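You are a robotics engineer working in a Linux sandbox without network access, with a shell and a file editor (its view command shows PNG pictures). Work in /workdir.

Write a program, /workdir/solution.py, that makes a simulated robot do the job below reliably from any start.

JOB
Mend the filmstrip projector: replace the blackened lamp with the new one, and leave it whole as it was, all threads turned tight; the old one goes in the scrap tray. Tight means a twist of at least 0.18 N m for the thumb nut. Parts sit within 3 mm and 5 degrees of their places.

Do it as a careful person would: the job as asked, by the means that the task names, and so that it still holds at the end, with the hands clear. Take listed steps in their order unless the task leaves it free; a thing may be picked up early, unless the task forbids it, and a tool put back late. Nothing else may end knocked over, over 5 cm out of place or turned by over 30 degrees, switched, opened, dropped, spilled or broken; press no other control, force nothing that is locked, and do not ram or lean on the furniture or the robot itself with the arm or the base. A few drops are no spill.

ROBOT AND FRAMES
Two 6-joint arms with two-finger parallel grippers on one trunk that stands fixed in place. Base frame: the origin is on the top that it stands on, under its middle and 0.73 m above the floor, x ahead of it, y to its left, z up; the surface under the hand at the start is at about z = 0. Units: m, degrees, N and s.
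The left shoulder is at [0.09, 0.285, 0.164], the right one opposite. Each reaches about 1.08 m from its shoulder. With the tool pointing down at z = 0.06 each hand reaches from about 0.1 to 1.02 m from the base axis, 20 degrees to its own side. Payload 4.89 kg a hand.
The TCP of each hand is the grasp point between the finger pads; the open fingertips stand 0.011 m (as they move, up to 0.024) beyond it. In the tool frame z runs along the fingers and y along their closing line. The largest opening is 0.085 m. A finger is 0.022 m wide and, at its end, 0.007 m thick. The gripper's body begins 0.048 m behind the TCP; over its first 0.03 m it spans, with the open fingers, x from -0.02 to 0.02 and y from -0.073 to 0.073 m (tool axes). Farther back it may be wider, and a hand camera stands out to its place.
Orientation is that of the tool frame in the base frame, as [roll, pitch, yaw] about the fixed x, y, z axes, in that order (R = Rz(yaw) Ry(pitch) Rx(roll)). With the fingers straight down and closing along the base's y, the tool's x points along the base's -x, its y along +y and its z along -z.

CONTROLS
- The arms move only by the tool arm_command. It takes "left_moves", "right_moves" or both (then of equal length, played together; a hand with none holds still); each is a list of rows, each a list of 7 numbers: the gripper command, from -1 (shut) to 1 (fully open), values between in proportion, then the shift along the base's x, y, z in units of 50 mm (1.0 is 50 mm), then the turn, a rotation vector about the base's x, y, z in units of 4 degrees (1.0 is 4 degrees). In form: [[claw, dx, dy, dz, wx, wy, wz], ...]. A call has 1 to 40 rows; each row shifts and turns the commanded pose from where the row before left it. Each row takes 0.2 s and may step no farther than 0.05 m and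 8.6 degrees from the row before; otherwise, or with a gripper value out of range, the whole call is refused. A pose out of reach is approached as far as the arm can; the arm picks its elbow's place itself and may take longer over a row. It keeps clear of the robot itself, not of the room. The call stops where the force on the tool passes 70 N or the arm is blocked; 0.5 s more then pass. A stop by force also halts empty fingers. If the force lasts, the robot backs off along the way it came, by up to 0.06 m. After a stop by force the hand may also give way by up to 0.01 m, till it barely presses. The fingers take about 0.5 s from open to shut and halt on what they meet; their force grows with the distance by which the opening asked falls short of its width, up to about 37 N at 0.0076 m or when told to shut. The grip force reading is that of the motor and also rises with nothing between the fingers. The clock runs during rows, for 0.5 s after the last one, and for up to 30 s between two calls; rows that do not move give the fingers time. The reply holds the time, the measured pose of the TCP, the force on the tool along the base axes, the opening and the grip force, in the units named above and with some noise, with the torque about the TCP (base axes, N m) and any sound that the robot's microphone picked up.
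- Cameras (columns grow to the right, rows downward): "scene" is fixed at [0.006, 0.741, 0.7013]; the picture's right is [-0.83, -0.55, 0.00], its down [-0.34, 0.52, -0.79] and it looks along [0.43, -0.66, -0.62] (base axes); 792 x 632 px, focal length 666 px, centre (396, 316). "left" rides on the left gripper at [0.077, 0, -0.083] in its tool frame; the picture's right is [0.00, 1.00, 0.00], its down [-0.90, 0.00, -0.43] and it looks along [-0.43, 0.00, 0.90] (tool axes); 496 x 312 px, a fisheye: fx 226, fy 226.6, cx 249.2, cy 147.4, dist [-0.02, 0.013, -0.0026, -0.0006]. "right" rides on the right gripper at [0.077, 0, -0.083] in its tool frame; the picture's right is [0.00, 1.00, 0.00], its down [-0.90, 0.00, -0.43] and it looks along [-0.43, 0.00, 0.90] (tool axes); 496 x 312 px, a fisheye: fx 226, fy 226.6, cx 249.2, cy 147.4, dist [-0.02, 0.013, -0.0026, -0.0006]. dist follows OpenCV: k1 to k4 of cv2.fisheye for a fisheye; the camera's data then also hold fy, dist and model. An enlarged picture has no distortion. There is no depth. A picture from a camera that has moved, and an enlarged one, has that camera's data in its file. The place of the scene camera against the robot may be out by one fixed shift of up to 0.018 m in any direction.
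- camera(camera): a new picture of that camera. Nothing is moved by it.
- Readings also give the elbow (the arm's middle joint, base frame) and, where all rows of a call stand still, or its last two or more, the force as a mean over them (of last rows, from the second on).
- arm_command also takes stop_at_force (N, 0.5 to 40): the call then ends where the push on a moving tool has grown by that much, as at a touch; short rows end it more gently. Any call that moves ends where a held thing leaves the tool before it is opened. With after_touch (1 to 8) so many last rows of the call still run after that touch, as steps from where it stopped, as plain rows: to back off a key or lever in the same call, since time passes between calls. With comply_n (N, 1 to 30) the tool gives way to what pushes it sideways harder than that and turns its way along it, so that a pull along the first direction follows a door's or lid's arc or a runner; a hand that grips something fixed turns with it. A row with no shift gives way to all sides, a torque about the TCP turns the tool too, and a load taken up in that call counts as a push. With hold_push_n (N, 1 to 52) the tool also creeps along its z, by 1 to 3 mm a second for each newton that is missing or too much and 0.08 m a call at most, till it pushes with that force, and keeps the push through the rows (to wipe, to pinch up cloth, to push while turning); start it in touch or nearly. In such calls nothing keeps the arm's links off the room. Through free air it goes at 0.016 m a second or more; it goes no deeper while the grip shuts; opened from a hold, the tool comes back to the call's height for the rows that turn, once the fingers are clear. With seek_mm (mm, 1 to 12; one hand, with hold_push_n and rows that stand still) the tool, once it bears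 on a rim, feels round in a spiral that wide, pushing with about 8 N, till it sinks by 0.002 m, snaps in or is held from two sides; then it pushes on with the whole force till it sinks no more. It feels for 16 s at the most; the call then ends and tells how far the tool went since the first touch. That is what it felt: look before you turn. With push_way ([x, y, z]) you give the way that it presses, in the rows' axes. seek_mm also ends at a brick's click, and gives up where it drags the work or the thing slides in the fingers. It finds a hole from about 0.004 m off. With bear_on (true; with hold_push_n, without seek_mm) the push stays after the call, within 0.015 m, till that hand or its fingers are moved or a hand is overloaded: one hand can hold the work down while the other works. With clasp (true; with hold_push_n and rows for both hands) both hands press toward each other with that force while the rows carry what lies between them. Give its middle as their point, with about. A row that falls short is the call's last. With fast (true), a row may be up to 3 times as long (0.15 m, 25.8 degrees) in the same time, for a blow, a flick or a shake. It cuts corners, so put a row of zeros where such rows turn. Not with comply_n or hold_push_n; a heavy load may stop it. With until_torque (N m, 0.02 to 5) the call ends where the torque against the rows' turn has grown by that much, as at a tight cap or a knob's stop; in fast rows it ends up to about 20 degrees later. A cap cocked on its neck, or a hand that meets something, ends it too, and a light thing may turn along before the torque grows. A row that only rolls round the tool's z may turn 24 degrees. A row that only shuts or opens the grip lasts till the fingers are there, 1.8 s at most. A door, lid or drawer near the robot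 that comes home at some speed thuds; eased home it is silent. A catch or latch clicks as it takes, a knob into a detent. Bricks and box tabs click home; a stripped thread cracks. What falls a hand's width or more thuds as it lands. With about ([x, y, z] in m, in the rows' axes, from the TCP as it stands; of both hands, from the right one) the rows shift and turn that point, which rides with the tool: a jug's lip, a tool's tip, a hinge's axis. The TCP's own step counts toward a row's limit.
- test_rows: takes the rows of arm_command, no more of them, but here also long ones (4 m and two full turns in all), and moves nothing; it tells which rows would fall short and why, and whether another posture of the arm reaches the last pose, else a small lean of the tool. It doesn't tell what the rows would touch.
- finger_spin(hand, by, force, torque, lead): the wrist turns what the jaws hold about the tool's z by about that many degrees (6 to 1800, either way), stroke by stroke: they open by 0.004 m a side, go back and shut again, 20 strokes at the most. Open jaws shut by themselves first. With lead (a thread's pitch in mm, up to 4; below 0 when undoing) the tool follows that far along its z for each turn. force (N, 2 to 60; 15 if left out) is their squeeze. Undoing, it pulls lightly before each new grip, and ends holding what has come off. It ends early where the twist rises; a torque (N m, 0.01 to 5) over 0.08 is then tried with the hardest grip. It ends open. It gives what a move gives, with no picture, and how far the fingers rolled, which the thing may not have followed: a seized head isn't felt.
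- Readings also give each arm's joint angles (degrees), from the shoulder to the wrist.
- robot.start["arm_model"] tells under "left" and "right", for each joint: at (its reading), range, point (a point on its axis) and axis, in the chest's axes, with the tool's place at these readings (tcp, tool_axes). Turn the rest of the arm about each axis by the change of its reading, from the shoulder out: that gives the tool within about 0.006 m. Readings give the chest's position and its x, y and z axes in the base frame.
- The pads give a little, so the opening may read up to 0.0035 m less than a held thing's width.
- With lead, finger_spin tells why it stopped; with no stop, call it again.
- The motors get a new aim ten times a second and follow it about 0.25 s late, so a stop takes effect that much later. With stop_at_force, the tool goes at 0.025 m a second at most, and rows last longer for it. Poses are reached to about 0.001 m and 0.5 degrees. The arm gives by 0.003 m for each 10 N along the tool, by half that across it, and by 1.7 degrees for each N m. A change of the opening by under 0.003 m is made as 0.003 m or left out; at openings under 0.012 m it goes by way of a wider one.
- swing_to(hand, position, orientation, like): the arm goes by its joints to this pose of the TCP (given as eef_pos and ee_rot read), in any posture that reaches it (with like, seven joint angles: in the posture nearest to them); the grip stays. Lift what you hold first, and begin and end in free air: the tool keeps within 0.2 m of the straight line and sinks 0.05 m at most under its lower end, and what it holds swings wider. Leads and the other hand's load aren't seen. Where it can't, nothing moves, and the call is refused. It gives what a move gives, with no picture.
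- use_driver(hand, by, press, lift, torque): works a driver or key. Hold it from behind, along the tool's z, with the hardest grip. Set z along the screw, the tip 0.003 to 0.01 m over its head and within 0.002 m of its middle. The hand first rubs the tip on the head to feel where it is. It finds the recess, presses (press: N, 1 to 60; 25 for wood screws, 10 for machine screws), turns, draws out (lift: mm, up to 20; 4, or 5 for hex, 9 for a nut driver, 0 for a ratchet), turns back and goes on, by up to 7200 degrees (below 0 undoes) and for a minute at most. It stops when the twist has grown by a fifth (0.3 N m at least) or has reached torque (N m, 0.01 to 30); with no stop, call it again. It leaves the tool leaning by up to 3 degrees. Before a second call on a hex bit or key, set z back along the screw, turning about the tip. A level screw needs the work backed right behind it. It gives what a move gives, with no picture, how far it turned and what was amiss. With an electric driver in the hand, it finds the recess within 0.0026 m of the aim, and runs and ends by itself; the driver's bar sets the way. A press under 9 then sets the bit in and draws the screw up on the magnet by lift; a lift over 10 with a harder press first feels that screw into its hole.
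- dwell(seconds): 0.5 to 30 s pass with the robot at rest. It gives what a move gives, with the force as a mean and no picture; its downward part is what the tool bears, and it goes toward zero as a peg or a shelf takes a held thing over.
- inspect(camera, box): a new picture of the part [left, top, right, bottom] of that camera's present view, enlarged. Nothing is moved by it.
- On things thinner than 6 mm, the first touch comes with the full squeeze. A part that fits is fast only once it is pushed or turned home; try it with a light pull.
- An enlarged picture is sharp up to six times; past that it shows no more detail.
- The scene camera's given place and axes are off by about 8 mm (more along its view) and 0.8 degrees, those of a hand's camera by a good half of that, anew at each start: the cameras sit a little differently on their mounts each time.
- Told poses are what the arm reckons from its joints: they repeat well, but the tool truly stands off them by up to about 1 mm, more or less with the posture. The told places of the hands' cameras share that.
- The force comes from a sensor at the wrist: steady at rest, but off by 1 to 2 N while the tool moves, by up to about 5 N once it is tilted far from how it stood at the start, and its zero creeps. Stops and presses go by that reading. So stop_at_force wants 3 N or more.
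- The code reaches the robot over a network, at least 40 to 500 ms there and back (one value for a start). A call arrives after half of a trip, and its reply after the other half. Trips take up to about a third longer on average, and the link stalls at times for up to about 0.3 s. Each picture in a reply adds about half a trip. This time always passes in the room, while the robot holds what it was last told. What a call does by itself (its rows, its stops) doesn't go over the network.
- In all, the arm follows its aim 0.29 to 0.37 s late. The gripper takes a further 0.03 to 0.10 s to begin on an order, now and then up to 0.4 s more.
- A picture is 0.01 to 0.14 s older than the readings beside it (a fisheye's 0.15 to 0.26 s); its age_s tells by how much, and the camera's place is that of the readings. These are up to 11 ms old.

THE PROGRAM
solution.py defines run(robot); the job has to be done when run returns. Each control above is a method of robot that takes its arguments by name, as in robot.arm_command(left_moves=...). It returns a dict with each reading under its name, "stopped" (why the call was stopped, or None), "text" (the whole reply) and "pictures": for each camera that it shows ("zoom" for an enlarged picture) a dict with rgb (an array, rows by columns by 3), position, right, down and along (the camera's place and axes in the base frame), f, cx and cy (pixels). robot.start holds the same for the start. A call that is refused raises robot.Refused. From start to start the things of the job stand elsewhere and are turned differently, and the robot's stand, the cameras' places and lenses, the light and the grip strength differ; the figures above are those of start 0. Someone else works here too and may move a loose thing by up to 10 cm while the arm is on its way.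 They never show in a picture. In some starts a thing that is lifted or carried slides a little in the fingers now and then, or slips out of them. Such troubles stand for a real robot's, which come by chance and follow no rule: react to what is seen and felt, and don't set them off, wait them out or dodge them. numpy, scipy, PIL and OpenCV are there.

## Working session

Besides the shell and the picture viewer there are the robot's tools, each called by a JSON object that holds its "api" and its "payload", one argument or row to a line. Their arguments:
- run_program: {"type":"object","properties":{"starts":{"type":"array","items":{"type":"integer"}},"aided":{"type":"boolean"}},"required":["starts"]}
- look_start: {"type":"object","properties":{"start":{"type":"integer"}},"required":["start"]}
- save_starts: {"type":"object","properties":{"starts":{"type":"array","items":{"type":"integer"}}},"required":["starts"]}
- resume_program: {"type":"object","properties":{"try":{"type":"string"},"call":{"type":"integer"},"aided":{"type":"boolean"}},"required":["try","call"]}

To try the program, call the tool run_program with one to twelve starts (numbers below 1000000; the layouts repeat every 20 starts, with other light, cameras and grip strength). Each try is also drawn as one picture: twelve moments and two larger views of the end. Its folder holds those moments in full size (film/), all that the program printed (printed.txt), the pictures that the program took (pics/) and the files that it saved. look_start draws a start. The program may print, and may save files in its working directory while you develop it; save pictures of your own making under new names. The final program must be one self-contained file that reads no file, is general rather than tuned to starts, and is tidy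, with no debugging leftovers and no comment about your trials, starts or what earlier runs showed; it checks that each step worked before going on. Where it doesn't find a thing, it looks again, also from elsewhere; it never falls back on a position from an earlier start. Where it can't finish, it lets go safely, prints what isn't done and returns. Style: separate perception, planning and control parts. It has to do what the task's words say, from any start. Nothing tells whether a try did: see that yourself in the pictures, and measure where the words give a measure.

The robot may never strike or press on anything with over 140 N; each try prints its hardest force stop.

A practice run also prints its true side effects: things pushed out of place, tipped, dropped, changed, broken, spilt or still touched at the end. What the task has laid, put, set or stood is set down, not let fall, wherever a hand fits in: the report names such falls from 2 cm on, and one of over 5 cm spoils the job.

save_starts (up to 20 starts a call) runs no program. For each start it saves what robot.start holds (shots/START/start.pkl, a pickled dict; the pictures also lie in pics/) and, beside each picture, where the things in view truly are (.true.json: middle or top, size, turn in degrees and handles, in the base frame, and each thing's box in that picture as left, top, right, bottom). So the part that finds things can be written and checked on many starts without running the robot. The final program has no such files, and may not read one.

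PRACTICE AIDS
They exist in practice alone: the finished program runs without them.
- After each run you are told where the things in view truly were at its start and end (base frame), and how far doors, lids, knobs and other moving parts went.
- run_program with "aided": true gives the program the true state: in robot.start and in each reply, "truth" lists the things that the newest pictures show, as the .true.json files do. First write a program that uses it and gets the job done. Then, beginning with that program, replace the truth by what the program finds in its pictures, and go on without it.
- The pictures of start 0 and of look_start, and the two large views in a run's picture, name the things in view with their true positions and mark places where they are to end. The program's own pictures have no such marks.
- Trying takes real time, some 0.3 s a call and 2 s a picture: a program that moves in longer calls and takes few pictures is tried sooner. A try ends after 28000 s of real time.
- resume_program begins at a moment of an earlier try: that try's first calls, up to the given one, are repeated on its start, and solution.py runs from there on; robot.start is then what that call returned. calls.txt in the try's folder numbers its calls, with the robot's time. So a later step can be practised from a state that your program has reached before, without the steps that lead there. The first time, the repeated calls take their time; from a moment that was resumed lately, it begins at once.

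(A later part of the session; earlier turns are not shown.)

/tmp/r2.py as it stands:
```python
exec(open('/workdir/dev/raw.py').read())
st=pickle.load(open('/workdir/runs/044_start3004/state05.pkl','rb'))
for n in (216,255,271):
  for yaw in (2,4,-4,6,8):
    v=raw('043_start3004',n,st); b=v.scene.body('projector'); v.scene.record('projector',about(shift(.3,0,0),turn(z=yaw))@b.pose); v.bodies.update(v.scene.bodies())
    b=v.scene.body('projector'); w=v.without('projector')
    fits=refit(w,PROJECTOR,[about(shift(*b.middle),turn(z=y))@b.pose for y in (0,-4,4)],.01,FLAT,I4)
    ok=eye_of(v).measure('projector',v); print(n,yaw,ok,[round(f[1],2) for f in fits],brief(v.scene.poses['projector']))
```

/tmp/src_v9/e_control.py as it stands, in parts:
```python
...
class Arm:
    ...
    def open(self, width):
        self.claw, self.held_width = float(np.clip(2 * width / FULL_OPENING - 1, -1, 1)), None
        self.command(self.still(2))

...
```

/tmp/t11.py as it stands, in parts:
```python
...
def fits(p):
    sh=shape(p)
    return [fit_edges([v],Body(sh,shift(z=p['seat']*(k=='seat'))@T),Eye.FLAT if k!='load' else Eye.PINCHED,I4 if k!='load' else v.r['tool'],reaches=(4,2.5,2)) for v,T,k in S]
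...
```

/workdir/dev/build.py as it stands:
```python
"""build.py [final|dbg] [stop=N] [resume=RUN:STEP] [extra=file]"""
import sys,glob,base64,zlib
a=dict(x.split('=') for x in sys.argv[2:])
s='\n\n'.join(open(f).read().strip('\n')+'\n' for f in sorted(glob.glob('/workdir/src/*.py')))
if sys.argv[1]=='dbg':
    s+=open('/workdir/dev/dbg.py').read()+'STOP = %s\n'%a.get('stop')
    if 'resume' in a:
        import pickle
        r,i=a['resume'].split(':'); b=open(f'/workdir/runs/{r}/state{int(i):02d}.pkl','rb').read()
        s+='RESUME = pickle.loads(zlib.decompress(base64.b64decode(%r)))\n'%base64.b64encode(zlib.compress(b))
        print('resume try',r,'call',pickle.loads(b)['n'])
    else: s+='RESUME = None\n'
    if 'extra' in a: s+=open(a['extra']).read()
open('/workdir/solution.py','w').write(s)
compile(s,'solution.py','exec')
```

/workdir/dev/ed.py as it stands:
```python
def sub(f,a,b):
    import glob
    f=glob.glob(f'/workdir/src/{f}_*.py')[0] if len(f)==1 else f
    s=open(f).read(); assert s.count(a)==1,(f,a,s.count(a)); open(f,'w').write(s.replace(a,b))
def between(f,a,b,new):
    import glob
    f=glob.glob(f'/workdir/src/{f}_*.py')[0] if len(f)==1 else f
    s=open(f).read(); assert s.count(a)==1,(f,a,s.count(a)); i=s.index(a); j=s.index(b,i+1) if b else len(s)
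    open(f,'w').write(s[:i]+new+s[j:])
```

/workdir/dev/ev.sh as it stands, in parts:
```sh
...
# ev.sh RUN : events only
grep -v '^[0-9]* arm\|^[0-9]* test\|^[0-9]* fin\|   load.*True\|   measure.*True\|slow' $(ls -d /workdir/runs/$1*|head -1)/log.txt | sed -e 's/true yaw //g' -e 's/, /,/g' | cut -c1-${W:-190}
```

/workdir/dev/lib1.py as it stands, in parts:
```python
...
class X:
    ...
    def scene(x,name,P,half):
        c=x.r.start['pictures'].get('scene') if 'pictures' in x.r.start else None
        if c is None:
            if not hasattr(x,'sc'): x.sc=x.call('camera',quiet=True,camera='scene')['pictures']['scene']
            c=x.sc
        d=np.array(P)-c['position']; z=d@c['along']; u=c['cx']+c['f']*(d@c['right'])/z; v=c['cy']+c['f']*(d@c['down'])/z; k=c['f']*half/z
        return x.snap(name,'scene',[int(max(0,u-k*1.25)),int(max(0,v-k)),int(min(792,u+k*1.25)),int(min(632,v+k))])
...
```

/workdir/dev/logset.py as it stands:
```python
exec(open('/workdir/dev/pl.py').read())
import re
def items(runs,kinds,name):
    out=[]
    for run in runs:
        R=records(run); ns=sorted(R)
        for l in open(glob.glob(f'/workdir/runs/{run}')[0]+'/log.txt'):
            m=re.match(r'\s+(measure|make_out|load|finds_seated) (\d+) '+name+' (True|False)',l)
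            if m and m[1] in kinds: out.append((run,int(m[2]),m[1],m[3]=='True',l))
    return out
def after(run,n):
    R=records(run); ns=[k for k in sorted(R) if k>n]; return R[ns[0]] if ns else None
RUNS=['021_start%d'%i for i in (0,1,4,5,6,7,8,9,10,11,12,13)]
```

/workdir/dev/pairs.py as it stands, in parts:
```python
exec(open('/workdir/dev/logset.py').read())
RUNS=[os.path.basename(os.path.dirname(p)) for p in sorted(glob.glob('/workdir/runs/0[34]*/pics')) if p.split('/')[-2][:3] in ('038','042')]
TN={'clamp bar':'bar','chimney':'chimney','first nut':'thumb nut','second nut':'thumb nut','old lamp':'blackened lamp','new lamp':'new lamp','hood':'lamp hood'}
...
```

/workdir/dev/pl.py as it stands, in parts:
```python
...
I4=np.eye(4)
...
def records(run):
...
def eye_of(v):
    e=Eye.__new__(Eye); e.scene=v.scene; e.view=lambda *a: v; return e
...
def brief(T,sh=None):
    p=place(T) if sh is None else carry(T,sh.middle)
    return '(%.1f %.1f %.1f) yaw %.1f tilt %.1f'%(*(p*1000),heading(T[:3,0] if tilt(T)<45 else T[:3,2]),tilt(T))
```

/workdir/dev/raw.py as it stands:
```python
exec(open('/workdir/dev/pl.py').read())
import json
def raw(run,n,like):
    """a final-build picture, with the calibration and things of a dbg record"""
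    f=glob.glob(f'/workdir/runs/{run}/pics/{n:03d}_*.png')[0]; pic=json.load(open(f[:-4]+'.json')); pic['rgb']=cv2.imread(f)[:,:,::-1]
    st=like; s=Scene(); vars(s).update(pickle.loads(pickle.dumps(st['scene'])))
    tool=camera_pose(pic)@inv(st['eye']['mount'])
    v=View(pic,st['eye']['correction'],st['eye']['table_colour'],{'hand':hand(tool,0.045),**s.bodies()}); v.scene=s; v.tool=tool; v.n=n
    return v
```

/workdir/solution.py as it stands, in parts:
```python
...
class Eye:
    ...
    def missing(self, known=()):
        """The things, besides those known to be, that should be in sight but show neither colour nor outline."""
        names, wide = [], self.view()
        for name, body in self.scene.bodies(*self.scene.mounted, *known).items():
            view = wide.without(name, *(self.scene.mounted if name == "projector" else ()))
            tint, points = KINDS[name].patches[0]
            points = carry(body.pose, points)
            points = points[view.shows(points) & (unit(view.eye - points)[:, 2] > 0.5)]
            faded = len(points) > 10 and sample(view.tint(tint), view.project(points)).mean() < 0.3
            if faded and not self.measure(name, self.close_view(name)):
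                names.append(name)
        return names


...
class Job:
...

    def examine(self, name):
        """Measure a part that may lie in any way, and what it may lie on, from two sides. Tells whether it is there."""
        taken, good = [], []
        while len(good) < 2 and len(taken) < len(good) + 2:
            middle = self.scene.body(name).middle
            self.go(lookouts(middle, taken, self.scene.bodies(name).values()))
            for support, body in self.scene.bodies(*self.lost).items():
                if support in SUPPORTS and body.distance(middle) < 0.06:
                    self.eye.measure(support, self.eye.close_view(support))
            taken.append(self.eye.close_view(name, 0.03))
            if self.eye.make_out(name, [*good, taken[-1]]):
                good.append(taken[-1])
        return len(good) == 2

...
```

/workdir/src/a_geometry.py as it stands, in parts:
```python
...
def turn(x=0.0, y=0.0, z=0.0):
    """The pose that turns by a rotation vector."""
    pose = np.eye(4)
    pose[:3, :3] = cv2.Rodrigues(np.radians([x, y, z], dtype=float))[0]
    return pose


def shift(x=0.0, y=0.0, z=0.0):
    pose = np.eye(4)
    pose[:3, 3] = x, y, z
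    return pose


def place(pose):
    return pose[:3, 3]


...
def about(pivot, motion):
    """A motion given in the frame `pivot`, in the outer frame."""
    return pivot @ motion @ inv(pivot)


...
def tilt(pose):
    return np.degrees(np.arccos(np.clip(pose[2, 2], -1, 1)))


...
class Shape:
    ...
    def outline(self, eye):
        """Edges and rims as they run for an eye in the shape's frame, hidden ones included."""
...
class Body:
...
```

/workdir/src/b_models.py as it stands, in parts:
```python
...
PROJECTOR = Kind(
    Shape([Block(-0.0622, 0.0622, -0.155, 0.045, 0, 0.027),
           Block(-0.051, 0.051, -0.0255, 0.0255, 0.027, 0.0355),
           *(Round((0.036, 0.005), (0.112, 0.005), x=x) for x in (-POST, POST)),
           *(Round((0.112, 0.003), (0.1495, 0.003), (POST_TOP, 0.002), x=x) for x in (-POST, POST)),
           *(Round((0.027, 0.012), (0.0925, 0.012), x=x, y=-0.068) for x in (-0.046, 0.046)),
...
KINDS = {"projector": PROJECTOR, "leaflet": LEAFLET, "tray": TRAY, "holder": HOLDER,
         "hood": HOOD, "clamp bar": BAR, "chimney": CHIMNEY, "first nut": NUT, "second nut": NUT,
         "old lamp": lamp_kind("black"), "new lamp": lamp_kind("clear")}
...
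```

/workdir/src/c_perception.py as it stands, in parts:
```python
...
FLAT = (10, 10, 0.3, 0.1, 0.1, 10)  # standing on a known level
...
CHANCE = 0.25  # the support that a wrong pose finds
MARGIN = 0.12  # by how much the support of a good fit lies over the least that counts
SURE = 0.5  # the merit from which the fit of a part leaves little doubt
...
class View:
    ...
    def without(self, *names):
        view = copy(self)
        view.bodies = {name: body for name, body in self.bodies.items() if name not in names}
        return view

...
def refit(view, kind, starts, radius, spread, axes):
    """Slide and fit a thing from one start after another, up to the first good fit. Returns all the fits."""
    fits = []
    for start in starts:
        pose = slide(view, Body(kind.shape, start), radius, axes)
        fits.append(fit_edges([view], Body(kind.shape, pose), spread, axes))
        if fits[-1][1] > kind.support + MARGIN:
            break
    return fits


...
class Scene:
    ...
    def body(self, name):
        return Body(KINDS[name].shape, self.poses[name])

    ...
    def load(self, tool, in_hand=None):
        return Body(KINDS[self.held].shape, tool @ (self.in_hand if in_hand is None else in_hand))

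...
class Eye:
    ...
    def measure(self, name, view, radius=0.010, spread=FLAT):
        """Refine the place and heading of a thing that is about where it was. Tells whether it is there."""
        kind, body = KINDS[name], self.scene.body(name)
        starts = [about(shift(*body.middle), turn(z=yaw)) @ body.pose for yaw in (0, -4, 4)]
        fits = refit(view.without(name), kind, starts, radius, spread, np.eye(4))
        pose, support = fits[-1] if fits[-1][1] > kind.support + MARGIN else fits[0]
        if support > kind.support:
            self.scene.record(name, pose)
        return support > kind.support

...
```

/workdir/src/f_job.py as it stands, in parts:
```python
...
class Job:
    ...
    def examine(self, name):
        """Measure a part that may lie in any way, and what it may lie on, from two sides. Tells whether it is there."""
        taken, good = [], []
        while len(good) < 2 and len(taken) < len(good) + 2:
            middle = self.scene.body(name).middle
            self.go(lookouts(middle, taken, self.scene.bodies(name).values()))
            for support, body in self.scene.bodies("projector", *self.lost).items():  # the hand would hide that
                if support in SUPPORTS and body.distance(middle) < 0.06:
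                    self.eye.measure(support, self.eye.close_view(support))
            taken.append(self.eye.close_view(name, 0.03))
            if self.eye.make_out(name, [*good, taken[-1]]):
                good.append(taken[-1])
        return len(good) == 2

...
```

```bash
cd /workdir; cat > /tmp/r3.py <<'E'
exec(open('/workdir/dev/logset.py').read())
RUNS=[os.path.basename(os.path.dirname(p)) for p in sorted(glob.glob('/workdir/runs/0[34]*/pics')) if p.split('/')[-2][:3] in ('038','042','044')]
neg=weak=0
for name in KINDS:
    for run,n,kind,ok,l in items(RUNS,('measure',),name):
        s=float(l.split('sup ')[1][:4])
        if n not in records(run) or s>KINDS[name].support+MARGIN+0.01: continue
        v=load(run,n); before=v.scene.poses[name].copy(); e=eye_of(v); r=e.measure(name,v,0.022 if tilt(before)>45 and name!='leaflet' else 0.01)
        neg+=not ok; weak+=ok; a=after(run,n)
        d=norm(place(v.scene.poses[name])-place(a['poses'][name]))*1000 if ok and a and name in a['poses'] else 0
        if r!=ok or d>1.5: print(run,n,name,ok,'->',r,'%.1f'%d,brief(v.scene.poses[name]),'|',l.strip()[8:150].replace('true yaw',''))
print(neg,weak)
E
python /tmp/r3.py
```

```text
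042_start55 660 projector True -> True 3.6 (332.2 118.8 -0.2) yaw -1.9 tilt 0.1 | 660 projector True sup 0.44 (329.3 120.9 -0.2) yaw 0.6 tilt 0.1 moved [-1.6 -8.5  0. ] ERR [-0.   0.9 -0.2]  -90.0 tilt 0 0.4s
042_start52 733 clamp bar False -> True 0.0 (305.3 300.3 10.3) yaw -42.4 tilt 106.5 | 733 clamp bar False sup 0.40 (305.6 300.0 10.3) yaw -42.7 tilt 106.5 moved [-2.2  1.5  0.1] ERR [-1.7  0.8 -1. ]  -42.0 tilt 107 0.4s
042_start56 492 clamp bar True -> True 30.0 (378.3 260.2 11.2) yaw 44.3 tilt 105.3 | 492 clamp bar True sup 0.53 (377.5 259.5 11.2) yaw 44.3 tilt 105.4 moved [-0.6 -0.4  0.1] ERR [-1.9 -1.1  0.1]  44.0 tilt 107 0.4s
042_start56 567 clamp bar True -> True 29.5 (346.6 301.2 10.6) yaw -44.7 tilt 105.4 | 567 clamp bar True sup 0.46 (345.7 302.1 10.6) yaw -45.0 tilt 105.4 moved [-0.3  0.1  0. ] ERR [-1.8  1.7 -0.5]  -45.0 tilt 107 0.3s
042_start56 594 clamp bar True -> True 4.1 (340.1 306.4 12.1) yaw -43.2 tilt 117.7 | 594 clamp bar True sup 0.41 (343.5 304.1 12.1) yaw -43.4 tilt 117.7 moved [-0.5  0.1 -0. ] ERR [-1.4  1.3 -0.7]  -43.0 tilt 107 0.5s
042_start59 669 clamp bar True -> True 2.5 (368.0 301.3 14.1) yaw -138.2 tilt 117.6 | 669 clamp bar True sup 0.41 (365.5 301.0 14.1) yaw -138.9 tilt 117.7 moved [0.  0.5 0. ] ERR [-0.8  0.3  1.4]  -138.0 tilt 107 0.1s
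042_start59 671 clamp bar True -> True 1.7 (367.1 303.5 14.2) yaw -137.8 tilt 117.7 | 671 clamp bar True sup 0.40 (367.5 301.8 14.1) yaw -138.1 tilt 117.7 moved [ 2.   0.8 -0. ] ERR [1.2 1.  1.4]  -138.0 tilt 107 0.3s
038_start45 555 first nut False -> True 0.0 (78.7 2.0 13.5) yaw 27.2 tilt 180.0 | 555 first nut False sup 0.38 (78.7 2.0 13.5) yaw 24.6 tilt 180.0 moved [-0.8  0.1 -0. ]  1.8s
038_start45 610 first nut False -> True 0.0 (78.8 1.5 13.8) yaw -142.5 tilt 180.0 | 610 first nut False sup 0.34 (78.9 1.5 13.8) yaw -144.0 tilt 180.0 moved [-0.4 -0.5  0. ]  1.7s
038_start45 669 first nut False -> True 0.0 (78.5 2.6 13.3) yaw 132.4 tilt 180.0 | 669 first nut False sup 0.37 (78.6 2.6 13.3) yaw 137.6 tilt 180.0 moved [-0.9  0.6  0. ]  1.8s
038_start45 800 first nut False -> True 0.0 (78.5 2.1 13.3) yaw -94.0 tilt 180.0 | 800 first nut False sup 0.36 (78.5 2.0 13.2) yaw -79.9 tilt 180.0 moved [-0.9  0.2  0. ]  2.5s
038_start45 951 first nut False -> True 0.0 (79.4 2.3 13.8) yaw 166.7 tilt 180.0 | 951 first nut False sup 0.38 (79.4 2.3 13.8) yaw 132.4 tilt 180.0 moved [-0.1  0.4 -0. ]  1.9s
16 46
```

```bash
cd /workdir; grep -a -B4 -A3 "measure 660 projector" runs/042_start55/log.txt | sed 's/true yaw//' | cut -c1-170; cat > /tmp/r4.py <<'E'
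exec(open('/workdir/dev/pl.py').read())
v=load('042_start55',660); b=v.scene.body('projector'); w=v.without('projector')
print([(round(s,2),brief(p),len(w.outline(Body(b.shape,p))[0])) for p,s in refit(w,PROJECTOR,[about(shift(*b.middle),turn(z=y))@b.pose for y in (0,-4,4)],.01,FLAT,I4)])
E
python /tmp/r4.py
```

```text
653 arm 1583.5 l [0.1889, 0.0798, 0.0845] [-179.5, 17.6, 165.1] F [0.8, 0.0, 1.1] w 0.0445 
655 arm 1587.4 l [0.2168, 0.0728, 0.2999] [179.7, -15.2, -180.0] F [0.3, 0.1, 0.6] w 0.0449 
   find 657 first nut leads 1 [(0.68, '(214.5 73.1 8.0) yaw 0.0 tilt 0.0', 'ERR [0.5 0.1 1. ] ')] 1.4s
659 arm 1593.1 l [0.2144, 0.0732, 0.1178] [-179.9, -0.1, 180.0] F [0.3, -0.3, 1.6] w 0.0445 
   measure 660 projector True sup 0.44 (329.3 120.9 -0.2) yaw 0.6 tilt 0.1 moved [-1.6 -8.5  0. ] ERR [-0.   0.9 -0.2]  -90.0 tilt 0 0.4s
   make_out 661 first nut True [(0.71, 0), (0.46, 44), (0.44, 45)] ('(214.2 72.9 0.4) yaw 0.1 tilt 0.0', 'ERR [ 0.2 -0.1  0.4]  -84.0 tilt 0') 2.2s
663 arm 1603.5 l [0.2142, 0.0731, 0.118] [-179.8, 0.3, 0.2] F [0.8, -0.4, 1.3] w 0.0449 
   measure 664 projector True sup 0.71 (329.5 121.0 -0.1) yaw 0.6 tilt 0.1 moved [0.2 0.1 0.1] ERR [ 0.1  1.  -0.1]  -90.0 tilt 0 0.6s
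[(0.44, '(329.3 120.9 -0.2) yaw 0.6 tilt 0.1', 348), (0.46, '(332.2 118.8 -0.2) yaw -1.9 tilt 0.1', 334)]
```

```bash
cd /workdir; python - <<'E'
exec(open('dev/ed.py').read())
sub('c','MARGIN = 0.12  # by how much','GOOD = 0.12  # by how much')
sub('c','if fits[-1][1] > kind.support + MARGIN:\n','if fits[-1][1] > kind.support + GOOD:\n')
sub('c','pose, support = fits[-1] if fits[-1][1] > kind.support + MARGIN else fits[0]','pose, support = fits[-1] if fits[-1][1] > max(kind.support + GOOD, fits[0][1] + 0.05) else fits[0]')
sub('f','''    def examine(self, name):
        """Measure a part that may lie in any way, and what it may lie on, from two sides. Tells whether it is there."""
''','''    def examine(self, name):
        """Measure a part that may lie in any way, and what it may lie on, from two sides. Tells whether it is there.

        The projector is left out: from so near, the hand hides too much of it.
        """
''')
sub('f','''.items():  # the hand would hide that
''','''.items():
''')
E
python /tmp/r2.py 2>&1 | head -5
python dev/build.py final; python dev/unused.py; awk 'length>120' solution.py; wc -l solution.py; cp solution.py dev/final_045.py
```

```text
216 2 True [0.62] (329.2 120.4 -0.1) yaw 0.1 tilt 0.1
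216 4 True [0.62] (329.2 120.4 -0.1) yaw 0.1 tilt 0.1
216 -4 True [0.44, 0.42, 0.51] (329.3 120.4 -0.1) yaw 0.1 tilt 0.1
216 6 True [0.42, 0.61] (329.2 120.4 -0.1) yaw 0.1 tilt 0.1
216 8 True [0.41, 0.58] (329.5 120.3 -0.0) yaw -0.1 tilt 0.1
unused ['_', 'run']
undefined set()
1979 solution.py
```

{"api": "run_program", "payload": {
  "starts": [3012,3013,3014,3015,3016,3017,3018,3019,3020,3021,3022,3023],
  "aided": false
}}

```text
start 3012: the program ran to its end; ended at 1452 s after 493 calls; force stops 0; side effects: none; picture: runs/045_start3012/film.png
truly, at the start (base frame, m): filmstrip projector middle [0.33, 0.065, 0.075], turned -90.0 degrees; lamp hood middle [0.33, 0.12, 0.082], turned -90.0 degrees; new lamp middle [0.279, -0.2, 0.023], turned 50.0 degrees; thumb nut middle [0.288, 0.12, 0.141], turned -90.0 degrees; thumb nut middle [0.372, 0.12, 0.141], turned -90.0 degrees; scrap tray top [0.446, -0.197, 0.004], turned -107.0 degrees; projector leaflet middle [0.575, 0.098, 0.133], turned -89.0 degrees; scrap tray middle [0.446, -0.197, 0.011], turned -107.0 degrees; lamp holder middle [0.268, -0.165, 0.011], turned -115.0 degrees; checked cloth middle [0.329, 0.577, 0.022], its own corners [[0.297, 0.488, 0.001], [0.413, 0.552, 0.001], [0.427, 0.58, 0.001], [0.192, 0.629, 0.001]], 28% lying open
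truly, at the end (base frame, m): filmstrip projector middle [0.329, 0.066, 0.075], turned -90.0 degrees; lamp hood middle [0.329, 0.121, 0.082], turned -89.0 degrees; thumb nut middle [0.287, 0.12, 0.141], turned -80.0 degrees; thumb nut middle [0.371, 0.121, 0.141], turned -114.0 degrees; blackened lamp middle [0.446, -0.198, 0.035], turned -90.0 degrees; scrap tray top [0.446, -0.197, 0.004], turned -107.0 degrees; projector leaflet middle [0.575, 0.098, 0.133], turned -89.0 degrees; lamp holder middle [0.268, -0.165, 0.011], turned -115.0 degrees; scrap tray middle [0.446, -0.197, 0.011], turned -107.0 degrees
The lamp is replaced and the projector is whole again.

start 3013: the program ran to its end; ended at 1621 s after 609 calls; force stops 0; side effects: none; picture: runs/045_start3013/film.png
truly, at the start (base frame, m): filmstrip projector middle [0.33, 0.065, 0.075], turned -90.0 degrees; lamp hood middle [0.33, 0.12, 0.082], turned -90.0 degrees; new lamp middle [0.286, -0.163, 0.017], turned 76.0 degrees; thumb nut middle [0.288, 0.12, 0.141], turned -90.0 degrees; thumb nut middle [0.372, 0.12, 0.141], turned -90.0 degrees; scrap tray top [0.45, -0.205, 0.004], turned -118.0 degrees; scrap tray middle [0.45, -0.205, 0.011], turned -118.0 degrees; projector leaflet middle [0.6, 0.105, 0.133], turned -90.0 degrees; lamp holder middle [0.256, -0.214, 0.011], turned -106.0 degrees; yellow shirt middle [0.317, -0.379, 0.024], its own corners (two of the hem, then the upper outer ends) [[0.221, -0.366, 0.005], [0.403, -0.291, 0.003], [0.36, -0.355, 0.008], [0.323, -0.434, 0.003]], the middle of its top edge [0.293, -0.313, 0.001], 20% lying open
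truly, at the end (base frame, m): filmstrip projector middle [0.329, 0.065, 0.075], turned -90.0 degrees; lamp hood middle [0.329, 0.12, 0.082], turned -90.0 degrees; thumb nut middle [0.287, 0.12, 0.141], turned -83.0 degrees; thumb nut middle [0.371, 0.121, 0.141], turned 168.0 degrees; blackened lamp middle [0.45, -0.206, 0.035], turned -90.0 degrees; scrap tray top [0.45, -0.205, 0.004], turned -118.0 degrees; projector leaflet middle [0.6, 0.105, 0.133], turned -90.0 degrees; scrap tray middle [0.45, -0.205, 0.011], turned -118.0 degrees; lamp holder middle [0.256, -0.214, 0.011], turned -106.0 degrees
Trying to screw the second nut tight: the part slipped out of the fingers.
Trying to screw the second nut tight: the second nut could not be seen in place.
The lamp is replaced and the projector is whole again.

start 3014: the program ran to its end; ended at 1564 s after 475 calls; force stops 0; side effects: none; picture: runs/045_start3014/film.png
truly, at the start (base frame, m): filmstrip projector middle [0.33, 0.065, 0.075], turned -90.0 degrees; lamp hood middle [0.33, 0.12, 0.082], turned -90.0 degrees; new lamp middle [0.285, -0.278, 0.013], turned 104.0 degrees; thumb nut middle [0.288, 0.12, 0.141], turned -90.0 degrees; thumb nut middle [0.372, 0.12, 0.141], turned -90.0 degrees; scrap tray top [0.452, -0.198, 0.004], turned -84.0 degrees; projector leaflet middle [0.563, 0.175, 0.133], turned -84.0 degrees; scrap tray middle [0.452, -0.198, 0.011], turned -84.0 degrees
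truly, at the end (base frame, m): filmstrip projector middle [0.329, 0.065, 0.075], turned -90.0 degrees; lamp hood middle [0.329, 0.12, 0.082], turned -90.0 degrees; thumb nut middle [0.287, 0.12, 0.141], turned -86.0 degrees; thumb nut middle [0.371, 0.12, 0.141], turned -120.0 degrees; blackened lamp middle [0.453, -0.197, 0.035], turned -90.0 degrees; scrap tray top [0.452, -0.198, 0.004], turned -84.0 degrees; projector leaflet middle [0.563, 0.175, 0.133], turned -84.0 degrees; lamp holder middle [0.296, -0.173, 0.011], turned -79.0 degrees; scrap tray middle [0.452, -0.198, 0.011], turned -84.0 degrees
The lamp is replaced and the projector is whole again.

start 3015: the program ran to its end; ended at 1450 s after 473 calls; force stops 0; side effects: none; picture: runs/045_start3015/film.png
truly, at the start (base frame, m): filmstrip projector middle [0.33, 0.065, 0.075], turned -90.0 degrees; lamp hood middle [0.33, 0.12, 0.082], turned -90.0 degrees; new lamp middle [0.318, -0.164, 0.012], turned 78.0 degrees; thumb nut middle [0.288, 0.12, 0.141], turned -90.0 degrees; thumb nut middle [0.372, 0.12, 0.141], turned -90.0 degrees; scrap tray top [0.418, -0.205, 0.004], turned -85.0 degrees; projector leaflet middle [0.559, 0.133, 0.133], turned -103.0 degrees; scrap tray middle [0.418, -0.205, 0.011], turned -85.0 degrees; checked cloth middle [0.329, 0.577, 0.022], its own corners [[0.297, 0.488, 0.001], [0.413, 0.552, 0.001], [0.427, 0.58, 0.001], [0.192, 0.629, 0.001]], 28% lying open; lamp holder middle [0.285, -0.213, 0.011], turned -98.0 degrees
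truly, at the end (base frame, m): filmstrip projector middle [0.329, 0.066, 0.075], turned -90.0 degrees; lamp hood middle [0.329, 0.121, 0.082], turned -89.0 degrees; thumb nut middle [0.287, 0.12, 0.141], turned -78.0 degrees; thumb nut middle [0.371, 0.121, 0.141], turned -118.0 degrees; blackened lamp middle [0.419, -0.205, 0.035], turned -90.0 degrees; scrap tray top [0.419, -0.205, 0.004], turned -86.0 degrees; projector leaflet middle [0.559, 0.133, 0.133], turned -103.0 degrees; scrap tray middle [0.419, -0.205, 0.011], turned -86.0 degrees; lamp holder middle [0.285, -0.213, 0.011], turned -98.0 degrees
The lamp is replaced and the projector is whole again.

start 3016: the program ran to its end; ended at 1351 s after 467 calls; force stops 0; side effects: none; picture: runs/045_start3016/film.png
truly, at the start (base frame, m): filmstrip projector middle [0.33, 0.065, 0.075], turned -90.0 degrees; lamp hood middle [0.33, 0.12, 0.082], turned -90.0 degrees; new lamp middle [0.307, -0.231, 0.023], turned -149.0 degrees; thumb nut middle [0.288, 0.12, 0.141], turned -90.0 degrees; thumb nut middle [0.372, 0.12, 0.141], turned -90.0 degrees; scrap tray top [0.425, -0.191, 0.004], turned -118.0 degrees; projector leaflet middle [0.578, 0.172, 0.133], turned -83.0 degrees; scrap tray middle [0.425, -0.191, 0.011], turned -118.0 degrees; lamp holder middle [0.281, -0.217, 0.011], turned -57.0 degrees
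truly, at the end (base frame, m): filmstrip projector middle [0.329, 0.065, 0.075], turned -90.0 degrees; lamp hood middle [0.329, 0.121, 0.082], turned -90.0 degrees; thumb nut middle [0.287, 0.12, 0.141], turned -78.0 degrees; thumb nut middle [0.371, 0.121, 0.141], turned -115.0 degrees; blackened lamp middle [0.426, -0.191, 0.035], turned -90.0 degrees; scrap tray top [0.425, -0.191, 0.004], turned -118.0 degrees; projector leaflet middle [0.578, 0.172, 0.133], turned -83.0 degrees; scrap tray middle [0.425, -0.191, 0.011], turned -118.0 degrees; lamp holder middle [0.281, -0.217, 0.011], turned -57.0 degrees
Trying to fit the chimney: the chimney could not be seen in place.
The lamp is replaced and the projector is whole again.

start 3017: the program ran to its end; ended at 1467 s after 517 calls; force stops 0; side effects: none; picture: runs/045_start3017/film.png
truly, at the start (base frame, m): filmstrip projector middle [0.33, 0.065, 0.075], turned -90.0 degrees; lamp hood middle [0.33, 0.12, 0.082], turned -90.0 degrees; new lamp middle [0.27, -0.204, 0.023], turned -55.0 degrees; thumb nut middle [0.288, 0.12, 0.141], turned -90.0 degrees; thumb nut middle [0.372, 0.12, 0.141], turned -90.0 degrees; scrap tray top [0.421, -0.207, 0.004], turned -84.0 degrees; projector leaflet middle [0.59, 0.058, 0.133], turned -91.0 degrees; scrap tray middle [0.421, -0.207, 0.011], turned -84.0 degrees; lamp holder middle [0.295, -0.18, 0.011], turned -119.0 degrees
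truly, at the end (base frame, m): filmstrip projector middle [0.329, 0.066, 0.075], turned -89.0 degrees; lamp hood middle [0.328, 0.121, 0.082], turned -89.0 degrees; thumb nut middle [0.286, 0.12, 0.141], turned -73.0 degrees; thumb nut middle [0.37, 0.121, 0.141], turned -113.0 degrees; blackened lamp middle [0.421, -0.207, 0.035], turned -90.0 degrees; scrap tray top [0.421, -0.207, 0.004], turned -84.0 degrees; projector leaflet middle [0.59, 0.058, 0.133], turned -91.0 degrees; lamp holder middle [0.295, -0.18, 0.011], turned -119.0 degrees; scrap tray middle [0.421, -0.207, 0.011], turned -84.0 degrees
Trying to take the clamp bar off: the leaflet could not be seen in place.
Trying to fit the chimney: the chimney could not be seen in place.
The lamp is replaced and the projector is whole again.

start 3018: the program ran to its end; ended at 1418 s after 574 calls; force stops 0; side effects: none; picture: runs/045_start3018/film.png
truly, at the start (base frame, m): filmstrip projector middle [0.33, 0.065, 0.075], turned -90.0 degrees; lamp hood middle [0.33, 0.12, 0.082], turned -90.0 degrees; new lamp middle [0.299, -0.113, 0.013], turned 131.0 degrees; thumb nut middle [0.288, 0.12, 0.141], turned -90.0 degrees; thumb nut middle [0.372, 0.12, 0.141], turned -90.0 degrees; scrap tray top [0.449, -0.197, 0.004], turned -101.0 degrees; projector leaflet middle [0.573, 0.113, 0.133], turned -88.0 degrees; scrap tray middle [0.449, -0.197, 0.011], turned -101.0 degrees; lamp holder middle [0.281, -0.192, 0.011], turned -93.0 degrees; checked cloth middle [0.329, 0.577, 0.022], its own corners [[0.297, 0.488, 0.001], [0.413, 0.552, 0.001], [0.427, 0.58, 0.001], [0.192, 0.629, 0.001]], 28% lying open
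truly, at the end (base frame, m): filmstrip projector middle [0.329, 0.066, 0.075], turned -90.0 degrees; lamp hood middle [0.329, 0.12, 0.082], turned -90.0 degrees; thumb nut middle [0.287, 0.12, 0.141], turned 100.0 degrees; thumb nut middle [0.371, 0.121, 0.141], turned -112.0 degrees; blackened lamp middle [0.449, -0.196, 0.035], turned -90.0 degrees; scrap tray top [0.449, -0.197, 0.004], turned -101.0 degrees; projector leaflet middle [0.573, 0.113, 0.133], turned -88.0 degrees; lamp holder middle [0.281, -0.192, 0.011], turned -93.0 degrees; scrap tray middle [0.449, -0.197, 0.011], turned -101.0 degrees
The lamp is replaced and the projector is whole again.

start 3019: the program ran to its end; ended at 1371 s after 473 calls; force stops 0; side effects: none; picture: runs/045_start3019/film.png
truly, at the start (base frame, m): filmstrip projector middle [0.33, 0.065, 0.075], turned -90.0 degrees; lamp hood middle [0.33, 0.12, 0.082], turned -90.0 degrees; new lamp middle [0.294, -0.142, 0.023], turned -71.0 degrees; thumb nut middle [0.288, 0.12, 0.141], turned -90.0 degrees; thumb nut middle [0.372, 0.12, 0.141], turned -90.0 degrees; scrap tray top [0.435, -0.16, 0.004], turned -77.0 degrees; projector leaflet middle [0.582, 0.144, 0.133], turned -96.0 degrees; scrap tray middle [0.435, -0.16, 0.011], turned -77.0 degrees; lamp holder middle [0.3, -0.182, 0.011], turned -114.0 degrees
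truly, at the end (base frame, m): filmstrip projector middle [0.329, 0.066, 0.075], turned -90.0 degrees; lamp hood middle [0.328, 0.122, 0.082], turned -90.0 degrees; thumb nut middle [0.287, 0.121, 0.141], turned -77.0 degrees; thumb nut middle [0.371, 0.122, 0.141], turned -114.0 degrees; blackened lamp middle [0.436, -0.159, 0.035], turned -91.0 degrees; scrap tray top [0.435, -0.16, 0.004], turned -77.0 degrees; projector leaflet middle [0.582, 0.144, 0.133], turned -96.0 degrees; scrap tray middle [0.435, -0.16, 0.011], turned -77.0 degrees; lamp holder middle [0.3, -0.182, 0.011], turned -114.0 degrees
The lamp is replaced and the projector is whole again.

start 3020: the program ran to its end; ended at 1360 s after 497 calls; force stops 0; side effects: none; picture: runs/045_start3020/film.png
truly, at the start (base frame, m): filmstrip projector middle [0.33, 0.065, 0.075], turned -90.0 degrees; lamp hood middle [0.33, 0.12, 0.082], turned -90.0 degrees; new lamp middle [0.183, -0.203, 0.013], turned 166.0 degrees; thumb nut middle [0.288, 0.12, 0.141], turned -90.0 degrees; thumb nut middle [0.372, 0.12, 0.141], turned -90.0 degrees; scrap tray top [0.42, -0.152, 0.004], turned -117.0 degrees; projector leaflet middle [0.556, 0.167, 0.133], turned -94.0 degrees; scrap tray middle [0.42, -0.152, 0.011], turned -117.0 degrees
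truly, at the end (base frame, m): filmstrip projector middle [0.329, 0.065, 0.075], turned -90.0 degrees; lamp hood middle [0.329, 0.121, 0.082], turned -90.0 degrees; thumb nut middle [0.287, 0.12, 0.141], turned -84.0 degrees; thumb nut middle [0.371, 0.121, 0.141], turned -112.0 degrees; blackened lamp middle [0.421, -0.153, 0.035], turned -90.0 degrees; scrap tray top [0.42, -0.152, 0.004], turned -117.0 degrees; projector leaflet middle [0.556, 0.167, 0.133], turned -94.0 degrees; scrap tray middle [0.42, -0.152, 0.011], turned -117.0 degrees; lamp holder middle [0.268, -0.16, 0.011], turned -83.0 degrees
The lamp is replaced and the projector is whole again.

start 3021: the program ran to its end; ended at 1476 s after 503 calls; force stops 0; side effects: none; picture: runs/045_start3021/film.png
truly, at the start (base frame, m): filmstrip projector middle [0.33, 0.065, 0.075], turned -90.0 degrees; lamp hood middle [0.33, 0.12, 0.082], turned -90.0 degrees; new lamp middle [0.325, -0.218, 0.023], turned 70.0 degrees; thumb nut middle [0.288, 0.12, 0.141], turned -90.0 degrees; thumb nut middle [0.372, 0.12, 0.141], turned -90.0 degrees; scrap tray top [0.458, -0.215, 0.004], turned -72.0 degrees; projector leaflet middle [0.567, 0.131, 0.133], turned -86.0 degrees; scrap tray middle [0.458, -0.215, 0.011], turned -72.0 degrees; lamp holder middle [0.304, -0.192, 0.011], turned -110.0 degrees; yellow shirt middle [0.317, -0.379, 0.024], its own corners (two of the hem, then the upper outer ends) [[0.221, -0.366, 0.005], [0.403, -0.291, 0.003], [0.36, -0.354, 0.008], [0.323, -0.434, 0.003]], the middle of its top edge [0.293, -0.313, 0.001], 20% lying open
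truly, at the end (base frame, m): filmstrip projector middle [0.329, 0.066, 0.075], turned -90.0 degrees; lamp hood middle [0.328, 0.121, 0.082], turned -89.0 degrees; thumb nut middle [0.287, 0.12, 0.141], turned -77.0 degrees; thumb nut middle [0.371, 0.121, 0.141], turned -116.0 degrees; blackened lamp middle [0.458, -0.215, 0.035], turned -90.0 degrees; scrap tray top [0.458, -0.215, 0.004], turned -72.0 degrees; projector leaflet middle [0.567, 0.131, 0.133], turned -86.0 degrees; lamp holder middle [0.304, -0.192, 0.011], turned -110.0 degrees; scrap tray middle [0.458, -0.215, 0.011], turned -72.0 degrees
Trying to fit the hood: the part slipped out of the fingers.
Trying to fit the hood: the hood met something over its seat.
The lamp is replaced and the projector is whole again.

start 3022: the program ran to its end; ended at 1663 s after 691 calls; force stops 0; side effects: none; picture: runs/045_start3022/film.png
truly, at the start (base frame, m): filmstrip projector middle [0.33, 0.065, 0.075], turned -90.0 degrees; lamp hood middle [0.33, 0.12, 0.082], turned -90.0 degrees; new lamp middle [0.292, -0.143, 0.023], turned 153.0 degrees; thumb nut middle [0.288, 0.12, 0.141], turned -90.0 degrees; thumb nut middle [0.372, 0.12, 0.141], turned -90.0 degrees; scrap tray top [0.44, -0.173, 0.004], turned -61.0 degrees; projector leaflet middle [0.576, 0.149, 0.133], turned -98.0 degrees; scrap tray middle [0.44, -0.173, 0.011], turned -61.0 degrees; lamp holder middle [0.294, -0.185, 0.011], turned -113.0 degrees
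truly, at the end (base frame, m): filmstrip projector middle [0.329, 0.066, 0.075], turned -90.0 degrees; lamp hood middle [0.329, 0.121, 0.082], turned -90.0 degrees; thumb nut middle [0.287, 0.12, 0.141], turned -79.0 degrees; thumb nut middle [0.371, 0.121, 0.141], turned -115.0 degrees; blackened lamp middle [0.441, -0.174, 0.035], turned -90.0 degrees; scrap tray top [0.44, -0.173, 0.004], turned -61.0 degrees; projector leaflet middle [0.576, 0.149, 0.133], turned -98.0 degrees; scrap tray middle [0.44, -0.173, 0.011], turned -61.0 degrees; lamp holder middle [0.294, -0.185, 0.011], turned -113.0 degrees
Trying to fit the chimney: the chimney could not be seen in place.
Trying to fit the hood: the hood met something over its seat.
Trying to fit the hood: the hood met something over its seat.
Trying to fit the hood: the hood met something over its seat.
Trying to fit the hood: the hood met something over its seat.
Trying to fit the hood: the hood met something over its seat.
Trying to fit the hood: the hood met something over its seat.
Trying to fit the hood: the hood met something over its seat.
Trying to fit the hood: the hood met something over its seat.
Trying to fit the hood: the hood did not come to rest where it should.
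Trying to fit the hood: the hood did not come to rest where it should.
The lamp is replaced and the projector is whole again.

start 3023: the program ran to its end; ended at 1496 s after 561 calls; force stops 0; side effects: none; picture: runs/045_start3023/film.png
truly, at the start (base frame, m): filmstrip projector middle [0.33, 0.065, 0.075], turned -90.0 degrees; lamp hood middle [0.33, 0.12, 0.082], turned -90.0 degrees; new lamp middle [0.25, -0.127, 0.013], turned -33.0 degrees; thumb nut middle [0.288, 0.12, 0.141], turned -90.0 degrees; thumb nut middle [0.372, 0.12, 0.141], turned -90.0 degrees; scrap tray top [0.435, -0.162, 0.004], turned -91.0 degrees; scrap tray middle [0.435, -0.162, 0.011], turned -91.0 degrees; projector leaflet middle [0.568, 0.138, 0.133], turned -82.0 degrees; lamp holder middle [0.296, -0.216, 0.011], turned -87.0 degrees; checked cloth middle [0.329, 0.577, 0.022], its own corners [[0.297, 0.488, 0.001], [0.413, 0.552, 0.001], [0.427, 0.58, 0.001], [0.192, 0.629, 0.001]], 28% lying open
truly, at the end (base frame, m): filmstrip projector middle [0.329, 0.065, 0.075], turned -89.0 degrees; lamp hood middle [0.328, 0.12, 0.082], turned -90.0 degrees; thumb nut middle [0.286, 0.12, 0.141], turned 49.0 degrees; thumb nut middle [0.37, 0.121, 0.141], turned -120.0 degrees; blackened lamp middle [0.437, -0.163, 0.035], turned -90.0 degrees; scrap tray top [0.435, -0.162, 0.004], turned -91.0 degrees; projector leaflet middle [0.568, 0.138, 0.133], turned -82.0 degrees; scrap tray middle [0.435, -0.162, 0.011], turned -91.0 degrees; lamp holder middle [0.296, -0.216, 0.011], turned -87.0 degrees
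Trying to fit the clamp bar: the part slipped out of the fingers.
The lamp is replaced and the projector is whole again.
```

```bash
cd /workdir; ls; cmp solution.py dev/final_045.py && echo same; ls runs | tail -5; ls runs/045_start3022 | head; cat runs/045_start3022/printed.txt; wc -l src/*
```

```text
dev
pics
runs
shots
solution.py
src
start0
same
045_start3019
045_start3020
045_start3021
045_start3022
045_start3023
calls.txt
film
film.png
pics
printed.txt
solution.py
Trying to fit the chimney: the chimney could not be seen in place.
Trying to fit the hood: the hood met something over its seat.
Trying to fit the hood: the hood met something over its seat.
Trying to fit the hood: the hood met something over its seat.
Trying to fit the hood: the hood met something over its seat.
Trying to fit the hood: the hood met something over its seat.
Trying to fit the hood: the hood met something over its seat.
Trying to fit the hood: the hood met something over its seat.
Trying to fit the hood: the hood met something over its seat.
Trying to fit the hood: the hood did not come to rest where it should.
Trying to fit the hood: the hood did not come to rest where it should.
The lamp is replaced and the projector is whole again.
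  215 src/a_geometry.py
  217 src/b_models.py
  544 src/c_perception.py
  350 src/d_planning.py
  139 src/e_control.py
  510 src/f_job.py
 1975 total
```

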